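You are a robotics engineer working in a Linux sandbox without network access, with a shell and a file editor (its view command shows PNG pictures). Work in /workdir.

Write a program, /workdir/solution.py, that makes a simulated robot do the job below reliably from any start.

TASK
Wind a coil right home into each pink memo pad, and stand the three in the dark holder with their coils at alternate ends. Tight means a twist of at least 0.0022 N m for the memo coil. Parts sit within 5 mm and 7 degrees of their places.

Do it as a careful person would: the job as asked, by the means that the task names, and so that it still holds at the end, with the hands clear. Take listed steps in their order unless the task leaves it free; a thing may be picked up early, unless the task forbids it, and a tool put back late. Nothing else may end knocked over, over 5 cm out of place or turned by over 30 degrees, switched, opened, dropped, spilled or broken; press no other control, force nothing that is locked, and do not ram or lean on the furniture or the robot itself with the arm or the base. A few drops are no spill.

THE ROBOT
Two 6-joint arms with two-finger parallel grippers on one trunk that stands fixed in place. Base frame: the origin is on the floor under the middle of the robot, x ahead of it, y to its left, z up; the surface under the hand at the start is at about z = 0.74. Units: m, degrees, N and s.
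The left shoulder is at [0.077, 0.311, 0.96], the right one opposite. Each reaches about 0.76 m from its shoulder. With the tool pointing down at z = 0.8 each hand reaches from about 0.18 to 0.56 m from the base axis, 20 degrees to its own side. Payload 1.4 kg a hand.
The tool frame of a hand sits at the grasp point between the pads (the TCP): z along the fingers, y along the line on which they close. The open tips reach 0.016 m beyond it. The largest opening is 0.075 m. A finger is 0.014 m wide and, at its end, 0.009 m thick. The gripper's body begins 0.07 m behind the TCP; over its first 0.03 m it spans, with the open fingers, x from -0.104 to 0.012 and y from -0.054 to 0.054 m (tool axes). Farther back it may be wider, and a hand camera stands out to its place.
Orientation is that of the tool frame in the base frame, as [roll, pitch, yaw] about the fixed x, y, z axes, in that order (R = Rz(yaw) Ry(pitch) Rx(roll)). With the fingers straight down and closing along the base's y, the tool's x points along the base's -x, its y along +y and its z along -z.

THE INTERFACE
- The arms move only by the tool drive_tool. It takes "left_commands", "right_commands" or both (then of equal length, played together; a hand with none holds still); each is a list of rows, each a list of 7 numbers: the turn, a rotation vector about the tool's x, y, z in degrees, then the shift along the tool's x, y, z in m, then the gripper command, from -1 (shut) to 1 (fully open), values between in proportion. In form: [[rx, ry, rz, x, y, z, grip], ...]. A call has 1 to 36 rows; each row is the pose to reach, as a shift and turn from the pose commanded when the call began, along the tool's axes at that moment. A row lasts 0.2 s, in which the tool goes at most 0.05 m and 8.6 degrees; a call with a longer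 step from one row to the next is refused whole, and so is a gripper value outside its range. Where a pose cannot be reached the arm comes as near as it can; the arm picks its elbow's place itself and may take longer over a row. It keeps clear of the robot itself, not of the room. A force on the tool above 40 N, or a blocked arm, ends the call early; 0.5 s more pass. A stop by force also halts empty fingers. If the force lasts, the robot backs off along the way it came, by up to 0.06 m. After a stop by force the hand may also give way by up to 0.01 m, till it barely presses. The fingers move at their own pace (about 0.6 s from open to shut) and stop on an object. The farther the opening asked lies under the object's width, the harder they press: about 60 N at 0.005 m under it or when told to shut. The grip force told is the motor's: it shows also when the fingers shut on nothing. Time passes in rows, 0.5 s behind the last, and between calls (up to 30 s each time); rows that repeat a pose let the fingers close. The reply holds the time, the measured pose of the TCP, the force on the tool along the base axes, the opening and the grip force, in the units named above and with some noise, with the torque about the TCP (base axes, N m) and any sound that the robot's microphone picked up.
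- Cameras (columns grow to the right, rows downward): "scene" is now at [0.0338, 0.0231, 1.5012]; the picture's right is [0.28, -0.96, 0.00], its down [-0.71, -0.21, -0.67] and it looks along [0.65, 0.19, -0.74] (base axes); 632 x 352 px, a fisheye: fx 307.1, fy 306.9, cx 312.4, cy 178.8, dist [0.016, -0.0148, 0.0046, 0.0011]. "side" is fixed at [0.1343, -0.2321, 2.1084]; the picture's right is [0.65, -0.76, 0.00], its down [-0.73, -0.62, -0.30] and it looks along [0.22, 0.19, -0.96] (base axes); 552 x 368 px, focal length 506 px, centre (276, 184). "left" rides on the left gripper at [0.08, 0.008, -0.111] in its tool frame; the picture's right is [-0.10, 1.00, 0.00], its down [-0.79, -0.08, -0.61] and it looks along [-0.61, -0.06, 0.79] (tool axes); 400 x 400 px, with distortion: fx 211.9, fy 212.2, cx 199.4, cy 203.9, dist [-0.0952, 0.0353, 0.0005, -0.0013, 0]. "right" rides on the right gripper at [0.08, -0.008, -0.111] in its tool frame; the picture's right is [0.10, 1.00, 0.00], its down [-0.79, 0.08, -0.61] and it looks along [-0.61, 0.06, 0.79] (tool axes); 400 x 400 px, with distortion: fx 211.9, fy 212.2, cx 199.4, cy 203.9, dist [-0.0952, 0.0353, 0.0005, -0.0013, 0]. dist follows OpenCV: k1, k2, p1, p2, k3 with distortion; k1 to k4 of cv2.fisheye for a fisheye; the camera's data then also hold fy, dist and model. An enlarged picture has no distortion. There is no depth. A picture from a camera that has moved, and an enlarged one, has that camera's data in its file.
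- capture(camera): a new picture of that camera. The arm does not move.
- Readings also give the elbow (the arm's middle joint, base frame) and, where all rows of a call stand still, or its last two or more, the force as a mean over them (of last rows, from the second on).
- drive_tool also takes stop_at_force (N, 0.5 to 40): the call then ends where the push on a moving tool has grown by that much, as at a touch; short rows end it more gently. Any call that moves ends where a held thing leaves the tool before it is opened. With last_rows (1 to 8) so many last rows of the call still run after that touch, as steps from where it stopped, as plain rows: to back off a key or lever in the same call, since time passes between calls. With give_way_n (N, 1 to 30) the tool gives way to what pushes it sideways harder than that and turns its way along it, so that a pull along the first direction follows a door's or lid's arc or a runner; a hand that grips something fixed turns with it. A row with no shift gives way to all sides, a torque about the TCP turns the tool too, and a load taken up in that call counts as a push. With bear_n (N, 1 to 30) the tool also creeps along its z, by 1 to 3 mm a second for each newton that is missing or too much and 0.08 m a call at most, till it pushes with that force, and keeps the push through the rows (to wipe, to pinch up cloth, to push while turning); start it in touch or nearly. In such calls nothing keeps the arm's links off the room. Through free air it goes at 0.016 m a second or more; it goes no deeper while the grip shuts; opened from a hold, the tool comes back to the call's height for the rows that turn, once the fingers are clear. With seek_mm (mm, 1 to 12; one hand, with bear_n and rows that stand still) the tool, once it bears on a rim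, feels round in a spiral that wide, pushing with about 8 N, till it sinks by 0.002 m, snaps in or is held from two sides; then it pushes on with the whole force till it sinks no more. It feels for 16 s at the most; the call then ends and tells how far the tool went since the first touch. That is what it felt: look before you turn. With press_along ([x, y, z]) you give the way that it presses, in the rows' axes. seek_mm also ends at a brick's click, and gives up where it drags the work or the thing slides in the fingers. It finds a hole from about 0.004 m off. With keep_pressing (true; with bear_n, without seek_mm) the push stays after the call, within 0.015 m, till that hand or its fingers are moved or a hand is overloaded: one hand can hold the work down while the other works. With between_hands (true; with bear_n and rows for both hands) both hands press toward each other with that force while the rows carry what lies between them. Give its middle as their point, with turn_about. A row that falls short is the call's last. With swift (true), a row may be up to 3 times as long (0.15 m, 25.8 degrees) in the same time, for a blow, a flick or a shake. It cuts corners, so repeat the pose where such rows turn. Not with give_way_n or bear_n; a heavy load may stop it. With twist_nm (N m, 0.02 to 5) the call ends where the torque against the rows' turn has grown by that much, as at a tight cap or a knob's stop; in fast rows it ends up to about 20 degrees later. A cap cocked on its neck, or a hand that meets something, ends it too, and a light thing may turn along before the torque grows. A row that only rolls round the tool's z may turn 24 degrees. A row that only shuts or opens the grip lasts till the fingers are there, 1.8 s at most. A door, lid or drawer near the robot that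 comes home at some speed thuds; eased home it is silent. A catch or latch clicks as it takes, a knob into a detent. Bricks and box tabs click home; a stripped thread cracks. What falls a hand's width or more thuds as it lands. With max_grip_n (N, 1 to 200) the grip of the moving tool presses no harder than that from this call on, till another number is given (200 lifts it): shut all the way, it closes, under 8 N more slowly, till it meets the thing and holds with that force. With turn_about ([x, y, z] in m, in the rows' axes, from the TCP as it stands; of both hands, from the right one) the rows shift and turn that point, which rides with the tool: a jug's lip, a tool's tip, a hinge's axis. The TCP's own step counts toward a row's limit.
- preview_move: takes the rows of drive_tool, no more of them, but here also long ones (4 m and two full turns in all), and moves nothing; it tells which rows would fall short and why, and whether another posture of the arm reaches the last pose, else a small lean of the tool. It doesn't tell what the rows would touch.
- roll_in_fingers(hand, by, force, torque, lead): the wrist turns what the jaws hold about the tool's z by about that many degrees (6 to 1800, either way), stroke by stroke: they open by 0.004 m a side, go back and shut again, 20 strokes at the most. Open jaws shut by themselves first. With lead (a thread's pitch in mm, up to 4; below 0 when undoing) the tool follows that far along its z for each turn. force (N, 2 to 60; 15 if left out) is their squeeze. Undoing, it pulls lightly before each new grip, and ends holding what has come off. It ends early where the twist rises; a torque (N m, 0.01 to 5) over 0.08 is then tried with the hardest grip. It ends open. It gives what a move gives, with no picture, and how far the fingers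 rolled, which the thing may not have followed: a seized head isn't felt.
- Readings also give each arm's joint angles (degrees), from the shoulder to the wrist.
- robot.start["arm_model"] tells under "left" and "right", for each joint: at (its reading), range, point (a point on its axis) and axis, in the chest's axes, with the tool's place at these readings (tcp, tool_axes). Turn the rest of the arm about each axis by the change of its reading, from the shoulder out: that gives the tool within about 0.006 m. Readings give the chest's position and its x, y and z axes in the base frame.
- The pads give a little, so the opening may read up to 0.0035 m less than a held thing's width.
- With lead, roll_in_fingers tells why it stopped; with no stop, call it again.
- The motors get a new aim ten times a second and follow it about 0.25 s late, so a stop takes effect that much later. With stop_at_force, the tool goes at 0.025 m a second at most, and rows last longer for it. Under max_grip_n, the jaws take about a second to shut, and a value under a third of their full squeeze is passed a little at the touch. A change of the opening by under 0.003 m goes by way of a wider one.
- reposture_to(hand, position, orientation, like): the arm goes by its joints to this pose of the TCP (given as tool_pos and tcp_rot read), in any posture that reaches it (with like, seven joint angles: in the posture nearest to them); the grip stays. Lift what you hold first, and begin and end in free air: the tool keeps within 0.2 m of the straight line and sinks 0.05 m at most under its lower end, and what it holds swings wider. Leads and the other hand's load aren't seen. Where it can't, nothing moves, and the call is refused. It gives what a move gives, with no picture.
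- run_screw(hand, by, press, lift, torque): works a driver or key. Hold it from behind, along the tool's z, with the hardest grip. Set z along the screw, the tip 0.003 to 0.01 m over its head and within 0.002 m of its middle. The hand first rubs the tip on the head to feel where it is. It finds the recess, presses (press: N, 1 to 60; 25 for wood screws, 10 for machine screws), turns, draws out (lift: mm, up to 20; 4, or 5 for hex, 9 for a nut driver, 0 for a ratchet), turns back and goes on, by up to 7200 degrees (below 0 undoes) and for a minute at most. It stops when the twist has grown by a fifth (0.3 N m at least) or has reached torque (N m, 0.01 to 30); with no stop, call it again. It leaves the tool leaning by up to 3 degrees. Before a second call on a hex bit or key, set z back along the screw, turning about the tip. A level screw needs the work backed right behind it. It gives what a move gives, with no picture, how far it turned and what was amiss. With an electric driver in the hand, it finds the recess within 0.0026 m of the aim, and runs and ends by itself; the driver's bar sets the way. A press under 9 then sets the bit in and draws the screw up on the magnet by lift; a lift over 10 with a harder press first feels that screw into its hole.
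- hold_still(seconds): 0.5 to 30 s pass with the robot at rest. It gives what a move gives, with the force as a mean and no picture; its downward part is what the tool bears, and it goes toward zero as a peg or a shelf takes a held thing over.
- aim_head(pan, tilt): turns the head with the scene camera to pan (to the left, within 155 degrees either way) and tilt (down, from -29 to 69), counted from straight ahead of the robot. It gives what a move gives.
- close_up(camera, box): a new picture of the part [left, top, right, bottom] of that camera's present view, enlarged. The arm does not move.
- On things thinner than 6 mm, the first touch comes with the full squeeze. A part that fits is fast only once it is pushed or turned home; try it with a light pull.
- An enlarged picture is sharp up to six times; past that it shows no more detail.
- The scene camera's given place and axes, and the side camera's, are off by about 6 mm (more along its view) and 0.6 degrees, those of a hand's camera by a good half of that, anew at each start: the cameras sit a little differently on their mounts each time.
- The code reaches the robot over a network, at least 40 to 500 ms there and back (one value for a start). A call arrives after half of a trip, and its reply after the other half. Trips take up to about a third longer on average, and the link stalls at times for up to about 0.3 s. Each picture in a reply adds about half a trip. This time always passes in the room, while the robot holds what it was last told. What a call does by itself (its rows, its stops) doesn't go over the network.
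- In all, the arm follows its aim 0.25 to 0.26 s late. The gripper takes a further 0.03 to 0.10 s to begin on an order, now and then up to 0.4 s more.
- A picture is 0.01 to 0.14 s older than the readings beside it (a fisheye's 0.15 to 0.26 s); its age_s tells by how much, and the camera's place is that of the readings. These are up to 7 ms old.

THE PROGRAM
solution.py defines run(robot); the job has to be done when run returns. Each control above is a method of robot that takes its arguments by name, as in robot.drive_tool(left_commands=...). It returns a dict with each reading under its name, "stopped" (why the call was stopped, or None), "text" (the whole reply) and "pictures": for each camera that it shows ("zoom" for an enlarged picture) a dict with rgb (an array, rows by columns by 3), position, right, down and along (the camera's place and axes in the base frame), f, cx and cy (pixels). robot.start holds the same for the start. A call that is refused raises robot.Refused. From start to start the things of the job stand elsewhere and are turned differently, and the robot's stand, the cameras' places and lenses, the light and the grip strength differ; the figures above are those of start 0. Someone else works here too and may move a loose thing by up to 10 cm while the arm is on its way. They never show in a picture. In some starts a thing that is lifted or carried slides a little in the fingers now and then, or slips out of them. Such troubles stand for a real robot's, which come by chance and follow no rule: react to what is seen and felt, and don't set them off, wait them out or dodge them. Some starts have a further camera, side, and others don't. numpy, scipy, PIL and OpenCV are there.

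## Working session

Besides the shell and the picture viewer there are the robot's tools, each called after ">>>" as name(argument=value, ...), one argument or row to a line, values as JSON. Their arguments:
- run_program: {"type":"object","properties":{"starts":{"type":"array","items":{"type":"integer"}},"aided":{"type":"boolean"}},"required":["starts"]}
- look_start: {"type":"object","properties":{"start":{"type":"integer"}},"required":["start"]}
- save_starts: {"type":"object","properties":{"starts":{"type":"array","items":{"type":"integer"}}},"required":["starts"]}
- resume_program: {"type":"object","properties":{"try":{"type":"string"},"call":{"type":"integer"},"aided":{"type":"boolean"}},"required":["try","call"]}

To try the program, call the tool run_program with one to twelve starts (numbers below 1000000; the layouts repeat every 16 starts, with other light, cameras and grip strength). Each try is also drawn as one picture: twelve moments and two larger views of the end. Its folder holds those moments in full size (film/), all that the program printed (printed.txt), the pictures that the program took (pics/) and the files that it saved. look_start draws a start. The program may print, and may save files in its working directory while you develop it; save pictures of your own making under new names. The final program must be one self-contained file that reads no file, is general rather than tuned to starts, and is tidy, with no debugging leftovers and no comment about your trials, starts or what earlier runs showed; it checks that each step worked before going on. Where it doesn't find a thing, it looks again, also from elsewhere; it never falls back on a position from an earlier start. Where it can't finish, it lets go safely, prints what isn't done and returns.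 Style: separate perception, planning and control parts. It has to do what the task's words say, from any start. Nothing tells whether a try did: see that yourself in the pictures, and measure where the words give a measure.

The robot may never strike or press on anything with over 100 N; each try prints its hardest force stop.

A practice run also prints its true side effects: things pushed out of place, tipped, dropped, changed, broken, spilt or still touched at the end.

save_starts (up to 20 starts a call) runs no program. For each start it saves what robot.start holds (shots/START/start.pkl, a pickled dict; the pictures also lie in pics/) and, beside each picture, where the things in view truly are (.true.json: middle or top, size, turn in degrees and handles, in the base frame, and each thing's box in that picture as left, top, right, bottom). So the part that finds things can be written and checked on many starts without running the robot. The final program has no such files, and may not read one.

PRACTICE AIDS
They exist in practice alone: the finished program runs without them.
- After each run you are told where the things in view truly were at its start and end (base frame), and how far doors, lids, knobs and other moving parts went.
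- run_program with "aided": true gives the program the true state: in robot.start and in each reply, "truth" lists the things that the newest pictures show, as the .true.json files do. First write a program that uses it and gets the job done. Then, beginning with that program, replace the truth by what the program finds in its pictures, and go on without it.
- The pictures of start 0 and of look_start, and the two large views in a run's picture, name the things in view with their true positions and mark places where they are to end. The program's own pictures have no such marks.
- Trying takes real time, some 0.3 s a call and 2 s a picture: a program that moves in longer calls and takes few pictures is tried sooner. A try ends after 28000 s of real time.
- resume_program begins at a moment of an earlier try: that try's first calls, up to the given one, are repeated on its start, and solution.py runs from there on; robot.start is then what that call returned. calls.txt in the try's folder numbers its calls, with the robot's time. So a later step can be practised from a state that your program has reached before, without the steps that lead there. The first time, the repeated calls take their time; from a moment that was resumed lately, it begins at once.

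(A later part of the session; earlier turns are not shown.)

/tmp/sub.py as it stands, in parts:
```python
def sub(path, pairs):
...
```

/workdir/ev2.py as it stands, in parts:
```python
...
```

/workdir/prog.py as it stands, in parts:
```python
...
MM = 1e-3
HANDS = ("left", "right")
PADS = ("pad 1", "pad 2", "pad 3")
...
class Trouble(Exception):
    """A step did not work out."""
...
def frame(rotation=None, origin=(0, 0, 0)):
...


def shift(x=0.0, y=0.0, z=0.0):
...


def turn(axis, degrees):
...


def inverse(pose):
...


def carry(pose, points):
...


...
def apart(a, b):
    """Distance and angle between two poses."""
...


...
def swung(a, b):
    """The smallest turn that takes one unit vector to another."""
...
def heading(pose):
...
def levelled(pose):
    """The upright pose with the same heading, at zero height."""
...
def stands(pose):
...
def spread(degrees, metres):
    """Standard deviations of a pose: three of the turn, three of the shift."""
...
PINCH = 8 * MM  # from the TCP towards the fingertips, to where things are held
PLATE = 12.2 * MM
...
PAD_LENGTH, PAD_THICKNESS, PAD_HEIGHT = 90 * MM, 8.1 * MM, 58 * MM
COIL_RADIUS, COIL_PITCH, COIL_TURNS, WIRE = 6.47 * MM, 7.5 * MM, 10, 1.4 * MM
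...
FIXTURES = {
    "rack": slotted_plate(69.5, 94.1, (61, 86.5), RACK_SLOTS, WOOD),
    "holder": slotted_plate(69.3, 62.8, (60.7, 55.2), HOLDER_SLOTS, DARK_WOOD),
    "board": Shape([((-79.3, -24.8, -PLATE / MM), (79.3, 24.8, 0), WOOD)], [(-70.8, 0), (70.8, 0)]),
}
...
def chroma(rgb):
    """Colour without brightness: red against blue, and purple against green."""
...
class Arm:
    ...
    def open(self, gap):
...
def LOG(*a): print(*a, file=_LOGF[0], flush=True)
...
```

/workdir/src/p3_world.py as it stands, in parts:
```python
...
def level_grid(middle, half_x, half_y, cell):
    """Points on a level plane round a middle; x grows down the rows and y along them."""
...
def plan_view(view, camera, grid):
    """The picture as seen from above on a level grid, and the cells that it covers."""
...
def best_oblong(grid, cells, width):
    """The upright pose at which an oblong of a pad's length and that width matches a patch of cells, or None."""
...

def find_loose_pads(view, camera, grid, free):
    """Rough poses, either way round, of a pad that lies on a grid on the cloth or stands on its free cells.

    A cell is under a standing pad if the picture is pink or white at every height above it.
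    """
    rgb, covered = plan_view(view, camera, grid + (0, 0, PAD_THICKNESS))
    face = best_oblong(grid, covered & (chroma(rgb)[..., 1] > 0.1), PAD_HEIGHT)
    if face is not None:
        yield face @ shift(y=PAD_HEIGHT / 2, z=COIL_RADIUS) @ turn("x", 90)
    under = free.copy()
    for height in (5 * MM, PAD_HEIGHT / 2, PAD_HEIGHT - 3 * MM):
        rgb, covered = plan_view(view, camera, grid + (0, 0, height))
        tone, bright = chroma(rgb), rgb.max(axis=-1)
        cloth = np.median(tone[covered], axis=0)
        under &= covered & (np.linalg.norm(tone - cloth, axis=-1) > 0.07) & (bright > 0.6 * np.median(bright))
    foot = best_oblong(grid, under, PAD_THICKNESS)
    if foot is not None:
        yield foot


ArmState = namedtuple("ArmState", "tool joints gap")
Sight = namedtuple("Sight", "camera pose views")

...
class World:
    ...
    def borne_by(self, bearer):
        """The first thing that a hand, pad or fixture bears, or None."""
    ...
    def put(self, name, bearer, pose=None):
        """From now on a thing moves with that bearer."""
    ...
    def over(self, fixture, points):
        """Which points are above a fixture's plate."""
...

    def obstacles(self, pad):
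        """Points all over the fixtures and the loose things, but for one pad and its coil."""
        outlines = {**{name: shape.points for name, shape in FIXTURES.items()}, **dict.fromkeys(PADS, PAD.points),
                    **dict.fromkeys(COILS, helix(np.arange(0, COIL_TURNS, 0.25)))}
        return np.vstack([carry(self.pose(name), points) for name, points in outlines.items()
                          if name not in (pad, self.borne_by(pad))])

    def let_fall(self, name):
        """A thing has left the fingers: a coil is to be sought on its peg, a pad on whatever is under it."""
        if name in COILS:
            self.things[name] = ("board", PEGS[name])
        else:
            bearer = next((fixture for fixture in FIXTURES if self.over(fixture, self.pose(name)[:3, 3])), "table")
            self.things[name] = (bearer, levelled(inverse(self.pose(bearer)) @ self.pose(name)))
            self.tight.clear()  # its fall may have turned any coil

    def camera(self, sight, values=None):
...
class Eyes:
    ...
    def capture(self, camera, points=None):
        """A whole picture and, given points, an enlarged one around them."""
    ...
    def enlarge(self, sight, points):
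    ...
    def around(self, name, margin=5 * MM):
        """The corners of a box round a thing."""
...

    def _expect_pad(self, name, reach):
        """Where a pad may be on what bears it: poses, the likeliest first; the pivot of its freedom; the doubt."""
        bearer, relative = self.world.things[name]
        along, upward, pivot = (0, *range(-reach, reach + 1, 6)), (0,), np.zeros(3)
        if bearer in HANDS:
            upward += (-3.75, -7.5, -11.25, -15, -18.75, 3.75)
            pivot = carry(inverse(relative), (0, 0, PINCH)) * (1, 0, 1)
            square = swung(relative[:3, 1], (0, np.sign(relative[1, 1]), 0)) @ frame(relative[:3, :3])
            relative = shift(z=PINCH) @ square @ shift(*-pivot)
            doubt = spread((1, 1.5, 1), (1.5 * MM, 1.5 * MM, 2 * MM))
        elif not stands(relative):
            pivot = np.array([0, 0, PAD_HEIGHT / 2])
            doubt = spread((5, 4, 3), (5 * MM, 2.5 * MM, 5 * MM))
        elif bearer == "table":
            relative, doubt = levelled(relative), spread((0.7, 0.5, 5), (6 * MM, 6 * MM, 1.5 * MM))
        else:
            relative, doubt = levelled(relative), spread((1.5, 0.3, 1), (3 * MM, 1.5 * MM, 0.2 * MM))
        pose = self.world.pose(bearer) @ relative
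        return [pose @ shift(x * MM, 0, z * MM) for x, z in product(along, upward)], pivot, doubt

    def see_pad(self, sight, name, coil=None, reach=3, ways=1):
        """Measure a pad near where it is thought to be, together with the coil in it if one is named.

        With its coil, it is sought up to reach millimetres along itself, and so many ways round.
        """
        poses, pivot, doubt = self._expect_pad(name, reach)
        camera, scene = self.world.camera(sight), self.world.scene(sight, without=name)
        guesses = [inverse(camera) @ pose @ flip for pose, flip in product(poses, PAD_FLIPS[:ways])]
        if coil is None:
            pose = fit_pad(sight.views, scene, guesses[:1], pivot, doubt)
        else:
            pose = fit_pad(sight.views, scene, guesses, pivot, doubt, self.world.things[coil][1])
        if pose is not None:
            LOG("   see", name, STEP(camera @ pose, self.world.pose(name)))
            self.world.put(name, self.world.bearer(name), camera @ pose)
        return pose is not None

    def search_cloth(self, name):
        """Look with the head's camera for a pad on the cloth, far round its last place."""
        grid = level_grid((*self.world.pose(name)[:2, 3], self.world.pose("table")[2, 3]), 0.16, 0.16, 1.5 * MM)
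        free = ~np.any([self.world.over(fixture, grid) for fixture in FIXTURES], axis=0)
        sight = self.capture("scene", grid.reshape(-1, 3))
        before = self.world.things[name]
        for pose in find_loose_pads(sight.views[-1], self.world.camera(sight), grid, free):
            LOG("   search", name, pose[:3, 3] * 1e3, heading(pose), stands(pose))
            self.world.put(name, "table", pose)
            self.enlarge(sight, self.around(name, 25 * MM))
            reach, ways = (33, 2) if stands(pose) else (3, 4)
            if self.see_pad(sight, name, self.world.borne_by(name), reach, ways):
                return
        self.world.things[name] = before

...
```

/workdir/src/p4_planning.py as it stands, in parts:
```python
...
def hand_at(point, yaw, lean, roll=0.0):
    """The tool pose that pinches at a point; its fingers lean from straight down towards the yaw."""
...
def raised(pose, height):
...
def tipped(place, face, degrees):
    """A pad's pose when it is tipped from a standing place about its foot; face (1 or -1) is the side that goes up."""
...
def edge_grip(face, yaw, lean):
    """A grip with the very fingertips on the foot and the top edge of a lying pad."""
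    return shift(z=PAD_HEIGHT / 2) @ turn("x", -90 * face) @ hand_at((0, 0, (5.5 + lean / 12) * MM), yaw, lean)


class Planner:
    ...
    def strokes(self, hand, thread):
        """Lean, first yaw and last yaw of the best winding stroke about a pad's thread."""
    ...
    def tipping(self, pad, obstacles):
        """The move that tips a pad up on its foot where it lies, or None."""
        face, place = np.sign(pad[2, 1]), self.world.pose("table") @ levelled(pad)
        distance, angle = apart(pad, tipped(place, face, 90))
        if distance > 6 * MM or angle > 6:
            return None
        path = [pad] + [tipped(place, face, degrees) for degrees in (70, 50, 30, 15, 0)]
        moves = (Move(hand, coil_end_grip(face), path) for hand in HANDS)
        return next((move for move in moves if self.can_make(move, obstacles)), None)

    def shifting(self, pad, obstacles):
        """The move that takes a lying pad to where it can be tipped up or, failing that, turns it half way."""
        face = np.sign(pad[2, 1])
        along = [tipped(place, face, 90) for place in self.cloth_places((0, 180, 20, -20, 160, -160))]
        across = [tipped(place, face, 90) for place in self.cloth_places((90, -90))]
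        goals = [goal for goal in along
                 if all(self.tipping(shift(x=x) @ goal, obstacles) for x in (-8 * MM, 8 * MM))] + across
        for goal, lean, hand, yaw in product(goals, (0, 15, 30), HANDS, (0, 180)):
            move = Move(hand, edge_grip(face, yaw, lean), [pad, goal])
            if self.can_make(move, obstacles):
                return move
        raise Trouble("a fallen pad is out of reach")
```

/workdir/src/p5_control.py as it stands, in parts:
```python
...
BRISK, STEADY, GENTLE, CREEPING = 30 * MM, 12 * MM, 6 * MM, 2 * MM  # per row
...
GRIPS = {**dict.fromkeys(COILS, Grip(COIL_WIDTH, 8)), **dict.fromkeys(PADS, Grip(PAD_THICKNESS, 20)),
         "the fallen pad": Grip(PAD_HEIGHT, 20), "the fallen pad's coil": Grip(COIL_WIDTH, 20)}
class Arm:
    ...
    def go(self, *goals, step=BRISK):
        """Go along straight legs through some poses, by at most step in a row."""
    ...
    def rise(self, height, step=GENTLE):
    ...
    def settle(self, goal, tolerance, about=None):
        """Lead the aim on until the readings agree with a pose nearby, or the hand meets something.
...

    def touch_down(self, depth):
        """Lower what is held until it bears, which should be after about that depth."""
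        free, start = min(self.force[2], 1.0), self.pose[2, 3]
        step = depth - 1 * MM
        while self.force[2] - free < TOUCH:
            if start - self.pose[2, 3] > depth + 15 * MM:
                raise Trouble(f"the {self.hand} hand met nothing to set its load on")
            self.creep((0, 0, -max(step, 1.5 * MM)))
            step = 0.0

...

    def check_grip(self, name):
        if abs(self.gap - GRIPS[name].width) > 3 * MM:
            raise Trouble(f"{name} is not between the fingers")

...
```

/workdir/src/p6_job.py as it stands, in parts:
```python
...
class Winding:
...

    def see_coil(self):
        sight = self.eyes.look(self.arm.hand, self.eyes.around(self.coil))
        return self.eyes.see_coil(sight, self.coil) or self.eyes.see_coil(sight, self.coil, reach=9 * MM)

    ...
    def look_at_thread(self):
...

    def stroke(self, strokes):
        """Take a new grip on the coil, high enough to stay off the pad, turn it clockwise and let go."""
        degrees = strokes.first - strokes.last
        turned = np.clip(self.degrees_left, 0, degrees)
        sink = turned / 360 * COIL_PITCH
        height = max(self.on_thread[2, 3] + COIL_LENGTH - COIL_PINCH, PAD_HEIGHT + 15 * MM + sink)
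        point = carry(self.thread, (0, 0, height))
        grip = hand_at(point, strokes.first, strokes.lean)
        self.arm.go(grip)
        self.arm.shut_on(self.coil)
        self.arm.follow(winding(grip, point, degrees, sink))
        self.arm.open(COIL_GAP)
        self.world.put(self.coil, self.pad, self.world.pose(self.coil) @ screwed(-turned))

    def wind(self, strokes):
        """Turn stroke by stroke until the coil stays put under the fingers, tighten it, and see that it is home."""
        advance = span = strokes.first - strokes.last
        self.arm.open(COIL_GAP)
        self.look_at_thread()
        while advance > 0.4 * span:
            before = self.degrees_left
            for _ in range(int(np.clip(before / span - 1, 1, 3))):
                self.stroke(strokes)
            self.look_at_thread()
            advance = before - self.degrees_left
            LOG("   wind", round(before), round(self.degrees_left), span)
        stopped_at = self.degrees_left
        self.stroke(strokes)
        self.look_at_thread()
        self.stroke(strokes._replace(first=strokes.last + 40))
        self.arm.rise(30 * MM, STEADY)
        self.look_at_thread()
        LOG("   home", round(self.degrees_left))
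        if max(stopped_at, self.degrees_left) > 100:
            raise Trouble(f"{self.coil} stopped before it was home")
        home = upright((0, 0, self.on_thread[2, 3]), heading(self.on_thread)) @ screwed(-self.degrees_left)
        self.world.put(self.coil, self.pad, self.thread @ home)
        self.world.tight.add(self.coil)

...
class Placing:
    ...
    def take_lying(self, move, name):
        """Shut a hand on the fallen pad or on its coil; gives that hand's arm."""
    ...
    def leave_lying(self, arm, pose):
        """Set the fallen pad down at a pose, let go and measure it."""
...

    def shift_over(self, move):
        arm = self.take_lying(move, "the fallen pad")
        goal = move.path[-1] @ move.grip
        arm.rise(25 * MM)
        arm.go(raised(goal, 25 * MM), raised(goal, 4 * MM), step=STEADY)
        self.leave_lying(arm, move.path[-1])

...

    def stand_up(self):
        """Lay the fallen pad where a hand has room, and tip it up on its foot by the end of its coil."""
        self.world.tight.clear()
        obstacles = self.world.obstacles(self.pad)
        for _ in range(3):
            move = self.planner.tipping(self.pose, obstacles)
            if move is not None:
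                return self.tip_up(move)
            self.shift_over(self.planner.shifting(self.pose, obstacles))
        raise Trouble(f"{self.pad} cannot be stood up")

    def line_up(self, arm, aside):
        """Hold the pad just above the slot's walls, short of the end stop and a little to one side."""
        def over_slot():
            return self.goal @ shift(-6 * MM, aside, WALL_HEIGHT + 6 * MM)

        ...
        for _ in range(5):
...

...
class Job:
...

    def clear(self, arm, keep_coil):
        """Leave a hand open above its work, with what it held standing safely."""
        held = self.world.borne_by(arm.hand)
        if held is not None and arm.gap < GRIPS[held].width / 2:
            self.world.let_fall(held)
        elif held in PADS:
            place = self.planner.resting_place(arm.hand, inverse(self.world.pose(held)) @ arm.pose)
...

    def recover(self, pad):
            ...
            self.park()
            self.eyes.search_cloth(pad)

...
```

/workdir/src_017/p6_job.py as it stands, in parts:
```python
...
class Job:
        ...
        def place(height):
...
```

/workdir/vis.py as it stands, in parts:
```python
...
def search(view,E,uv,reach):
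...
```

```bash
cd /workdir && cat > tips.py <<'E'
import re,glob,sys,numpy as np
for f in sorted(glob.glob(f'runs/{sys.argv[1]}_*/log.txt')):
    L=open(f).read().split('\n')
    for i,l in enumerate(L):
        if l.startswith("lying the fallen pad's coil"):
            j=i+1; dz=None; seq=[]; trs=[]
            while j<len(L) and not re.match('take|lying|passing|bind',L[j]):
                m=re.match(r'   see pad.*mm \[(.*)\]',L[j])
                if m and dz is None: dz=m.group(1).split()[2]
                m=re.match(r'\s+drive \w+ (\d+) deg \[.*?\] mm \[(.*?)\] \[(.*?)\] ([\d.]+)',L[j])
                if m and (.011<float(m.group(4))<.016 or 'stopped' in L[j]): seq.append("%s:%.0fmm/%.0fN%s"%(m.group(1),float(m.group(2).split()[2]),float(m.group(3).split()[2]),"LOST"*('stopped' in L[j])))
                if 'truth' in L[j]: trs.append(L[j])
                if seq and 'truth' in L[j]: break
                j+=1
            def loose(tr):
                th=re.findall(r'(pad|coil) \[([-\d.]+), ([-\d.]+), ([-\d.]+)\] y([-\d.]+) t(\d+)',tr)
                return [" ".join(t[1:3]+t[4:]) for t in th if t[0]=='pad' and float(t[3])<.775]
            print(f.split('/')[1][4:],l.split()[5],re.search(r'\[(.*?)\]',l).group(1).split()[3],'dz',dz,' '.join(seq[:4]),loose(trs[0]),loose(trs[-1]))
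E
python3 tips.py 028; python3 ev2.py 028_start28 0 FAULT 0 14 "|   see"
```

```text
start17 left -109.62 dz 4.14 2:-1mm/1N 21:3mm/3N 4:5mm/5N ['0.341 -0.011 -20.0 90'] ['0.344 -0.007 -20.0 90']
start17 left -109.25 dz 0.68 2:-1mm/0N 22:3mm/5N ['0.344 -0.007 -20.0 90'] ['0.358 0.025 -19.0 0']
start17 left -110.3 dz 3.79 2:-0mm/-0N 22:1mm/1N 4:2mm/2N 4:3mm/3N ['0.343 -0.005 -21.0 90'] ['0.358 0.022 -23.0 0']
start17 left -109.8 dz 2.8 2:-1mm/0N 21:4mm/4N 4:5mm/4N 4:1mm/5N ['0.341 -0.003 -20.0 90'] ['0.353 0.03 -22.0 0']
start18 right 109.74 dz 1.86 2:-1mm/3N 21:6mm/4N 3:6mm/6N ['0.34 0.007 21.0 90'] ['0.347 0.004 13.0 90']
start18 right 110.09 dz 2.96 2:1mm/2N 21:8mm/5N 3:6mm/7N ['0.341 0.007 21.0 90'] ['0.359 -0.032 15.0 0']
start18 right 110.31 dz 3.42 2:0mm/1N 21:8mm/4N 3:7mm/10N ['0.342 0.011 21.0 90'] ['0.372 -0.052 24.0 90']
start18 left -109.61 dz 1.85 2:-0mm/0N 22:1mm/1N 4:2mm/3N 4:3mm/4N ['0.341 -0.005 -19.0 90'] ['0.352 0.023 -20.0 0']
start20 right 109.76 dz 2.35 2:-0mm/3N 21:5mm/5N ['0.341 0.007 20.0 90'] ['0.345 0.004 14.0 90']
start20 right 103.98 dz 5.02 2:-0mm/1N 22:5mm/5N 3:4mm/5N ['0.345 0.004 14.0 90'] ['0.354 -0.034 10.0 0']
start20 left -109.85 dz 0.31 2:1mm/3N 22:1mm/2N 4:3mm/3N 4:4mm/5N ['0.339 0.075 161.0 90'] ['0.349 0.11 159.0 0']
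start21 left -109.74 dz 2.21 2:-1mm/-0N 22:0mm/-0N 4:1mm/2N 4:3mm/3N ['0.338 -0.011 -21.0 90'] ['0.349 0.006 -38.0 0']
start28 right 110.31 dz 5.5 2:-1mm/0N 21:5mm/5N ['0.339 -0.004 19.0 90'] ['0.351 -0.037 18.0 0']
start30 right 111.14 dz 6.89 2:1mm/1N 22:7mm/3N 3:5mm/7N ['0.337 0.005 20.0 90'] ['0.364 -0.07 15.0 90']
start30 left -109.7 dz 3.88 2:0mm/1N 21:2mm/2N 4:4mm/4N 4:5mm/5N ['0.336 -0.01 -21.0 90'] ['0.349 0.019 -22.0 0']
start31 right 90.08 dz -3.21 2:0mm/0N 22:6mm/2N 3:5mm/8N ['0.303 -0.066 1.0 90'] ['0.302 -0.142 1.0 90']
start31 left -90.03 dz 1.13 2:0mm/0N 22:3mm/1N 4:4mm/3N 4:6mm/4N ['0.303 0.032 1.0 90'] ['0.305 0.06 -4.0 0']
start31 right 90.09 dz 0.27 2:1mm/1N 22:5mm/3N 3:4mm/3N 4:5mm/7N ['0.307 -0.064 1.0 90'] ['0.311 -0.136 -1.0 90']
start31 left -89.91 dz 1.81 2:2mm/0N 22:3mm/2N 4:4mm/3N 4:5mm/4N ['0.301 0.037 2.0 90'] ['0.305 0.065 -2.0 0']
FAULT tip pad 1 0.28707766292900644 20
      0.373 -0.06 0.746 -2.0 90 | 0.33 -0.047 0.747 -2.0 90  #407
search pad 1 [374.61 -18.73 746.91] 0.0 False
see pad 1 deg [179.01 -0.88 -2.69] mm [ -0.22 -57.45 -1.49]
lying the fallen pad left [ 0.37 -0.05 0.75 -0.55 -1.72 -0.98] [ 0.34 0.01 0.75 20. 0. 0. ]
see pad 1 deg [ 0.1 -0.12 0.02] mm [-0.6 0.63 2. ]
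      0.339 -0.003 0.746 18.0 90 | 0.294 -0.006 0.747 18.0 90  #427
see pad 1 deg [-1.93 1.38 -0.16] mm [0.19 1.36 2. ]
lying the fallen pad left [ 0.34 0.01 0.75 19.86 -1.95 -1.35] [ 0.34 0.01 0.75 20. 0. 0. ]
see pad 1 deg [-0.11 -0.02 -0.03] mm [ 0.5 0.41 -0.43]
      0.338 -0.003 0.746 19.0 90 | 0.292 -0.007 0.747 19.0 90  #446
see pad 1 deg [-2.05 1.27 0.26] mm [-0.67 1.2 1.03]
lying the fallen pad left [ 0.34 0.01 0.75 20.28 -1.89 -1.49] [ 0.34 0.01 0.75 20. 0. 0. ]
see pad 1 deg [ 0.01 0.07 -0.08] mm [ 0.31 0.05 -0.51]
```

```bash
cd /workdir && python3 - <<'E'
import sys; sys.path.insert(0,'/tmp')
from sub import sub
# perception of loose pads
s=open('src/p3_world.py').read()
a=s.index('def find_loose_pads'); b=s.index('ArmState = ')
s=s[:a]+'''def find_loose_pads(view, camera, grid, free):
    """Rough poses, either way round, of a pad that lies on a grid or stands on its free cells.

    A cell is under a standing pad if the picture is pink or white at every height above it.
    """
    rgb, covered = plan_view(view, camera, grid + (0, 0, PAD_THICKNESS))
    face = best_oblong(grid, covered & (chroma(rgb)[..., 1] > 0.1), PAD_HEIGHT)
    if face is not None:
        yield face @ shift(y=PAD_HEIGHT / 2, z=COIL_RADIUS) @ turn("x", 90)
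    under = free.copy()
    for height in (8 * MM, PAD_HEIGHT / 2, PAD_HEIGHT - 3 * MM):
        rgb, covered = plan_view(view, camera, grid + (0, 0, height))
        tone, bright = chroma(rgb), rgb.max(axis=-1)
        warmth = tone[..., 0] - np.median(tone[covered, 0])
        white = (warmth > 0.06) & (warmth < 0.22) & (bright > 0.6 * np.median(bright))
        under &= covered & (white | (tone[..., 1] > 0.1))
    foot = best_oblong(grid, under, PAD_THICKNESS)
    if foot is not None:
        yield foot


'''+s[b:]
a=s.index('    def search_cloth'); b=s.index('    def see_coil')
s=s[:a]+'''    def search(self, name):
        """Look with the head's camera for a pad far round its last place."""
        world = self.world
        grid = level_grid((*world.pose(name)[:2, 3], world.pose("table")[2, 3]), 0.16, 0.16, 1.5 * MM)
        grid[..., 2] += PLATE * world.over_plates(grid)
        free = np.all([(abs(carry(inverse(world.pose(pad)), grid))[..., :2] > (60 * MM, 15 * MM)).any(axis=-1)
                       for pad in PADS if pad != name], axis=0)
        sight = self.capture("scene", grid.reshape(-1, 3))
        before = world.things[name]
        for pose in find_loose_pads(sight.views[-1], world.camera(sight), grid, free):
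            LOG("   search", name, pose[:3, 3] * 1e3, heading(pose), stands(pose))
            world.put_down(name, pose)
            self.enlarge(sight, self.around(name, 25 * MM))
            reach, ways = (33, 2) if stands(pose) else (3, 4)
            if self.see_pad(sight, name, world.borne_by(name), reach, ways):
                return
        world.things[name] = before

'''+s[b:]
open('src/p3_world.py','w').write(s)
sub('src/p3_world.py',[
('''    def obstacles(self, pad):''','''    def over_plates(self, points):
        return np.any([self.over(fixture, points) for fixture in FIXTURES], axis=0)

    def put_down(self, name, pose):
        """From now on a thing is borne by the fixture or the table that is under it."""
        self.put(name, next((fixture for fixture in FIXTURES if self.over(fixture, pose[:3, 3])), "table"), pose)

    def standing(self, pose):
        """How a pad stands at the place and heading of a pose: on the cloth, on a plate or aslant over its edge."""
        along = np.linspace(-PAD_LENGTH / 2, PAD_LENGTH / 2, 31)
        pose = self.pose("table") @ levelled(pose)
        high = self.over_plates(carry(pose, np.outer(along, (1, 0, 0))))
        if high[15] or not high.any():
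            return pose @ shift(z=PLATE * high[15])
        edge = min(along[high], key=abs)
        heel = -np.sign(edge) * PAD_LENGTH / 2
        return pose @ shift(x=heel) @ turn("y", np.degrees(np.arcsin(PLATE / (heel - edge)))) @ shift(x=-heel)

    def obstacles(self, pad):'''),
('''            bearer = next((fixture for fixture in FIXTURES if self.over(fixture, self.pose(name)[:3, 3])), "table")
            self.things[name] = (bearer, levelled(inverse(self.pose(bearer)) @ self.pose(name)))
''','''            self.put_down(name, self.standing(self.pose(name)))
'''),
])
s=open('src/p3_world.py').read()
a=s.index('    def _expect_pad'); b=s.index('    def see_pad')
s=s[:a]+'''    def _expect_pad(self, name, reach):
        """Where a pad may be on what bears it: poses, the likeliest first; the pivot of its freedom; the doubt."""
        bearer, relative = self.world.things[name]
        along = [shift(x=x * MM) for x in (0, *range(-reach, reach + 1, 6))]
        if bearer in HANDS:
            pivot = carry(inverse(relative), (0, 0, PINCH)) * (1, 0, 1)
            square = swung(relative[:3, 1], (0, np.sign(relative[1, 1]), 0)) @ frame(relative[:3, :3])
            pose = self.world.pose(bearer) @ shift(z=PINCH) @ square @ shift(*-pivot)
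            slides = [shift(z=z * MM) for z in (0, -3.75, -7.5, -11.25, -15, -18.75, 3.75)]
            poses = [pose @ step @ slide for step, slide in product(along, slides)]
            return poses, pivot, spread((1, 1.5, 1), (1.5 * MM, 1.5 * MM, 2 * MM))
        poses = [self.world.pose(name) @ step for step in along]
        if not stands(relative):
            return poses, np.array([0, 0, PAD_HEIGHT / 2]), spread((5, 4, 3), (5 * MM, 2.5 * MM, 5 * MM))
        if bearer == "table":
            doubt = spread((0.7, 0.7, 5), (6 * MM, 6 * MM, 1.5 * MM))
        else:
            doubt = spread((1.5, 0.3, 1), (3 * MM, 1.5 * MM, 0.2 * MM))
        return [self.world.standing(pose) for pose in poses], np.zeros(3), doubt

'''+s[b:]
open('src/p3_world.py','w').write(s)
# planning
sub('src/p4_planning.py',[
('(5.5 + lean / 12) * MM','(4 + lean / 12) * MM'),
('''        distance, angle = apart(pad, tipped(place, face, 90))
        if distance > 6 * MM or angle > 6:
            return None
        path = [pad] + [tipped(place, face, degrees) for degrees in (70, 50, 30, 15, 0)]
''','''        path = [tipped(place, face, degrees) for degrees in (90, 70, 50, 30, 15, 0)]
        distance, angle = apart(pad, path[0])
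        if distance > 6 * MM or angle > 6:
            return None
'''),
('''        goals = [goal for goal in along
                 if all(self.tipping(shift(x=x) @ goal, obstacles) for x in (-8 * MM, 8 * MM))] + across
''','''        goals = [goal for goal in along if self.tipping(goal, obstacles)] + across
'''),
('''        raise Trouble("a fallen pad is out of reach")
''','''        raise Trouble("a fallen pad is out of reach")

    def righting(self, name):
        """The moves that shift a lying pad to where a hand has room, and the one that tips it up there."""
        pad, obstacles, shifts = self.world.pose(name), self.world.obstacles(name), []
        while len(shifts) < 3:
            tip = self.tipping(pad, obstacles)
            if tip is not None:
                return shifts, tip
            shifts.append(self.shifting(pad, obstacles))
            pad = shifts[-1].path[-1]
        raise Trouble(f"there is no way to stand {name} up")
'''),
])
# control
sub('src/p5_control.py',[
('''    def touch_down(self, depth):
        """Lower what is held until it bears, which should be after about that depth."""''','''    def touch_down(self, depth, slack=15 * MM):
        """Lower what is held until it bears, which should be after about that depth."""'''),
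('> depth + 15 * MM:','> depth + slack:'),
('''    def check_grip(self, name):
        if abs(self.gap - GRIPS[name].width) > 3 * MM:
''','''    def holds(self, name):
        return abs(self.gap - GRIPS[name].width) < 3 * MM

    def check_grip(self, name):
        if not self.holds(name):
'''),
])
# job
s=open('src/p6_job.py').read()
a=s.index('    def shift_over('); b=s.index('    def line_up(')
s=s[:a]+'''    def stand_up(self):
        """Lay the fallen pad where a hand has room, and tip it up on its foot by the end of its coil."""
        shifts, tip = self.planner.righting(self.pad)
        self.world.tight.clear()
        for move in shifts:
            arm, goal = self.take_lying(move, "the fallen pad"), move.path[-1] @ move.grip
            arm.rise(25 * MM)
            arm.go(raised(goal, 25 * MM), raised(goal, 4 * MM), step=STEADY)
            self.leave_lying(arm, move.path[-1])
        arm = self.take_lying(tip, "the fallen pad's coil")
        arm.go(*(raised(pose @ tip.grip, 1.5 * MM) for pose in tip.path[1:]), step=GENTLE)
        self.leave_lying(arm, tip.path[-1])

'''+s[b:]
open('src/p6_job.py','w').write(s)
sub('src/p6_job.py',[
('search_cloth(pad)','search(pad)'),
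('''    def stroke(self, strokes):
        """Take a new grip on the coil, high enough to stay off the pad, turn it clockwise and let go."""
        degrees = strokes.first - strokes.last
        turned''','''    def stroke(self, strokes, degrees):
        """Take a new grip on the coil, high enough to stay off the pad, turn it clockwise and let go."""
        turned'''),
('PAD_HEIGHT + 15 * MM + sink','PAD_HEIGHT + 13.5 * MM + sink'),
('''        grip = hand_at(point, strokes.first, strokes.lean)
        self.arm.go(grip)
''','''        grip = hand_at(point, strokes.last + degrees, strokes.lean)
        self.arm.go(grip)
        self.arm.settle(grip, spread(2, 2 * MM))
'''),
('''                self.stroke(strokes)
            self.look_at_thread()
            advance''','''                self.stroke(strokes, min(span, max(self.degrees_left, 0) + 100))
            self.look_at_thread()
            advance'''),
('''        self.stroke(strokes)
        self.look_at_thread()
        self.stroke(strokes._replace(first=strokes.last + 40))
''','''        self.stroke(strokes, 45)
'''),
('''        if held is not None and arm.gap < GRIPS[held].width / 2:
            self.world.let_fall(held)
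''','''        if held is not None and not arm.holds(held):
            self.put_away(arm)
'''),
('''    def clear(self, arm, keep_coil):''','''    def put_away(self, arm):
        """Lower whatever a hand may still hold until it bears, and count it as fallen there."""
        held = self.world.borne_by(arm.hand)
        if held is not None:
            if arm.gap > 1 * MM:
                arm.touch_down(0.0, slack=0.12)
            self.world.let_fall(held)

    def clear(self, arm, keep_coil):'''),
])
E
sed -n '/    def clear(self, arm/,$p' src/p6_job.py
```

```text
    def clear(self, arm, keep_coil):
        """Leave a hand open above its work, with what it held standing safely."""
        held = self.world.borne_by(arm.hand)
        if held is not None and not arm.holds(held):
            self.put_away(arm)
        elif held in PADS:
            place = self.planner.resting_place(arm.hand, inverse(self.world.pose(held)) @ arm.pose)
            self.placings[held].stand_on_cloth(arm, place)
        elif held in COILS:
            if keep_coil:
                return
            self.windings[held].put_back()
        if arm.is_shut:
            arm.release()
        if arm.pose[2, 3] < self.world.pose("table")[2, 3] + CLEAR_HEIGHT + 20 * MM:
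            with suppress(Trouble):
                arm.rise(40 * MM)

    def recover(self, pad):
        """Clear the hands and, if a pad was on its way, look for it."""
        for arm in self.arms.values():
            self.clear(arm, keep_coil=True)
        if pad is not None:
            self.park()
            self.eyes.search(pad)

    def persist(self, step, *arguments, pad=None):
        """Do a step. After a mishap, recover and go on from there."""
        for attempt in range(1, self.TRIES + 1):
            try:
                if attempt > 1:
                    self.recover(pad)
                return step(*arguments)
            except self.mishaps as mishap:
                if attempt == self.TRIES:
                    raise
                print(f"Trying again: {mishap}")

    def work(self):
        left, right = self.arms["left"], self.arms["right"]
        self.persist(self.find_fixtures)
        self.persist(self.calibrate, right, "holder")
        self.persist(right.park)
        self.persist(self.calibrate, left, "rack")
        for coil in COILS:
            self.persist(self.windings[coil].run)
        first, middle, last = PADS
        for pad in (first, last, middle):
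            self.persist(self.placings[pad].run, pad=pad)
        for coil, pad in zip(COILS, PADS):
            if coil not in self.world.tight:
                self.persist(Winding(right, self.eyes, coil, pad).run)
        for pad in PADS:  # the work on its neighbours may have shifted a pad
            self.persist(self.placings[pad].run, pad=pad)

    def shortfalls(self):
        for coil, pad in zip(COILS, PADS):
            if coil not in self.world.tight:
                yield f"{coil} is not known to be wound home into {pad}"
            if pad not in self.world.things or not self.placings[pad].in_place:
                yield f"{pad} does not stand in its place in the holder"

    def run(self):
        try:
            self.work()
        except self.mishaps as mishap:
            print(f"Giving up: {mishap}")
            for arm in self.arms.values():
                with suppress(*self.mishaps):
                    self.clear(arm, keep_coil=False)
        for arm in self.arms.values():
            with suppress(*self.mishaps):
                arm.park()
        missing = list(self.shortfalls())
        print("Not done: " + "; ".join(missing) if missing else "Done: three bound pads stand in the holder.")


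def run(robot):
    Job(robot).run()
```

```bash
cd /workdir; ls; wc -l src/*.py; cat dv.sh build.sh final.sh
```

```text
build.sh
cal.py
dbg1.py
dev.py
dv.sh
e1.py
e10.py
e2.py
e3.py
e4.py
e5.py
e6.py
e7.py
e8.py
e9.py
ends.py
ends2.py
ev.py
ev2.py
final.sh
final_v1.py
held.py
kin.py
lg.sh
lib.py
meas.py
mont.py
old17.py
ph.py
ph2.py
ph3.py
pics
poses.pkl
prog.py
reach.py
reach2.py
reach3.py
reach4.py
res.py
rp.py
runs
shots
slides.py
snap.py
solution.py
src
src_017
src_019
src_021
src_025
srch.py
start0
t1.py
t2.py
t3.py
t4.py
tc.py
tf.py
tips.py
tk.py
tl1.py
tp.py
tq.py
tr.py
ts.py
ts2.py
ts3.py
ts4.py
ts5.py
ts6.py
vis.py
yaw.py
yaw2.py
   67 src/dev.py
   93 src/faults.py
   44 src/faults2.py
    6 src/log0.py
  286 src/p1_geometry.py
  362 src/p2_perception.py
  395 src/p3_world.py
  210 src/p4_planning.py
  161 src/p5_control.py
  476 src/p6_job.py
 2100 total
#!/bin/bash
# dv.sh [run call] : build the dev solution
cd /workdir; ./build.sh solution.py src/dev.py; cp solution.py prog.py
if [ -n "$1" ]; then echo "RESUME = ('$1', $2)" >> solution.py; fi
#!/bin/bash
# usage: build.sh out [extra files]
cd /workdir; out=$1; shift
cat src/p[1-9]_*.py "$@" > $out
#!/bin/bash
# final.sh out : the tidy build
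cd /workdir; out=${1:-solution.py}
cat src/p[1-9]_*.py | grep -v '^ *LOG(' > $out
python3 - $out <<'PY'
import sys, ast, re
src = open(sys.argv[1]).read()
tree = ast.parse(src)
for i, l in enumerate(src.splitlines(), 1):
    if len(l) > 120: print("long", i, len(l))
    if re.search(r'\bLOG\b|\bSTEP\b|open\(["\']|truth', l): print("left", i, l)
# unused names
defs = []
for n in ast.walk(tree):
    if isinstance(n, (ast.FunctionDef, ast.ClassDef)): defs.append(n.name)
    if isinstance(n, ast.Name) and isinstance(n.ctx, ast.Store): defs.append(n.id)
    if isinstance(n, ast.alias): defs.append((n.asname or n.name).split('.')[0])
for d in sorted(set(defs)):
    if len(re.findall(r'\b' + re.escape(d) + r'\b', src)) < 2 and d not in ("_",): print("unused", d)
for f in ast.walk(tree):
    if isinstance(f, ast.FunctionDef):
        st = {n.id for n in ast.walk(f) if isinstance(n, ast.Name) and isinstance(n.ctx, ast.Store)} | {a.arg for a in f.args.args}
        ld = {n.id for n in ast.walk(f) if isinstance(n, ast.Name) and isinstance(n.ctx, ast.Load)}
        if st - ld - {"_", "self"}: print("unused local", f.name, st - ld - {"_", "self"})
print(len(src.splitlines()), "lines")
PY
```

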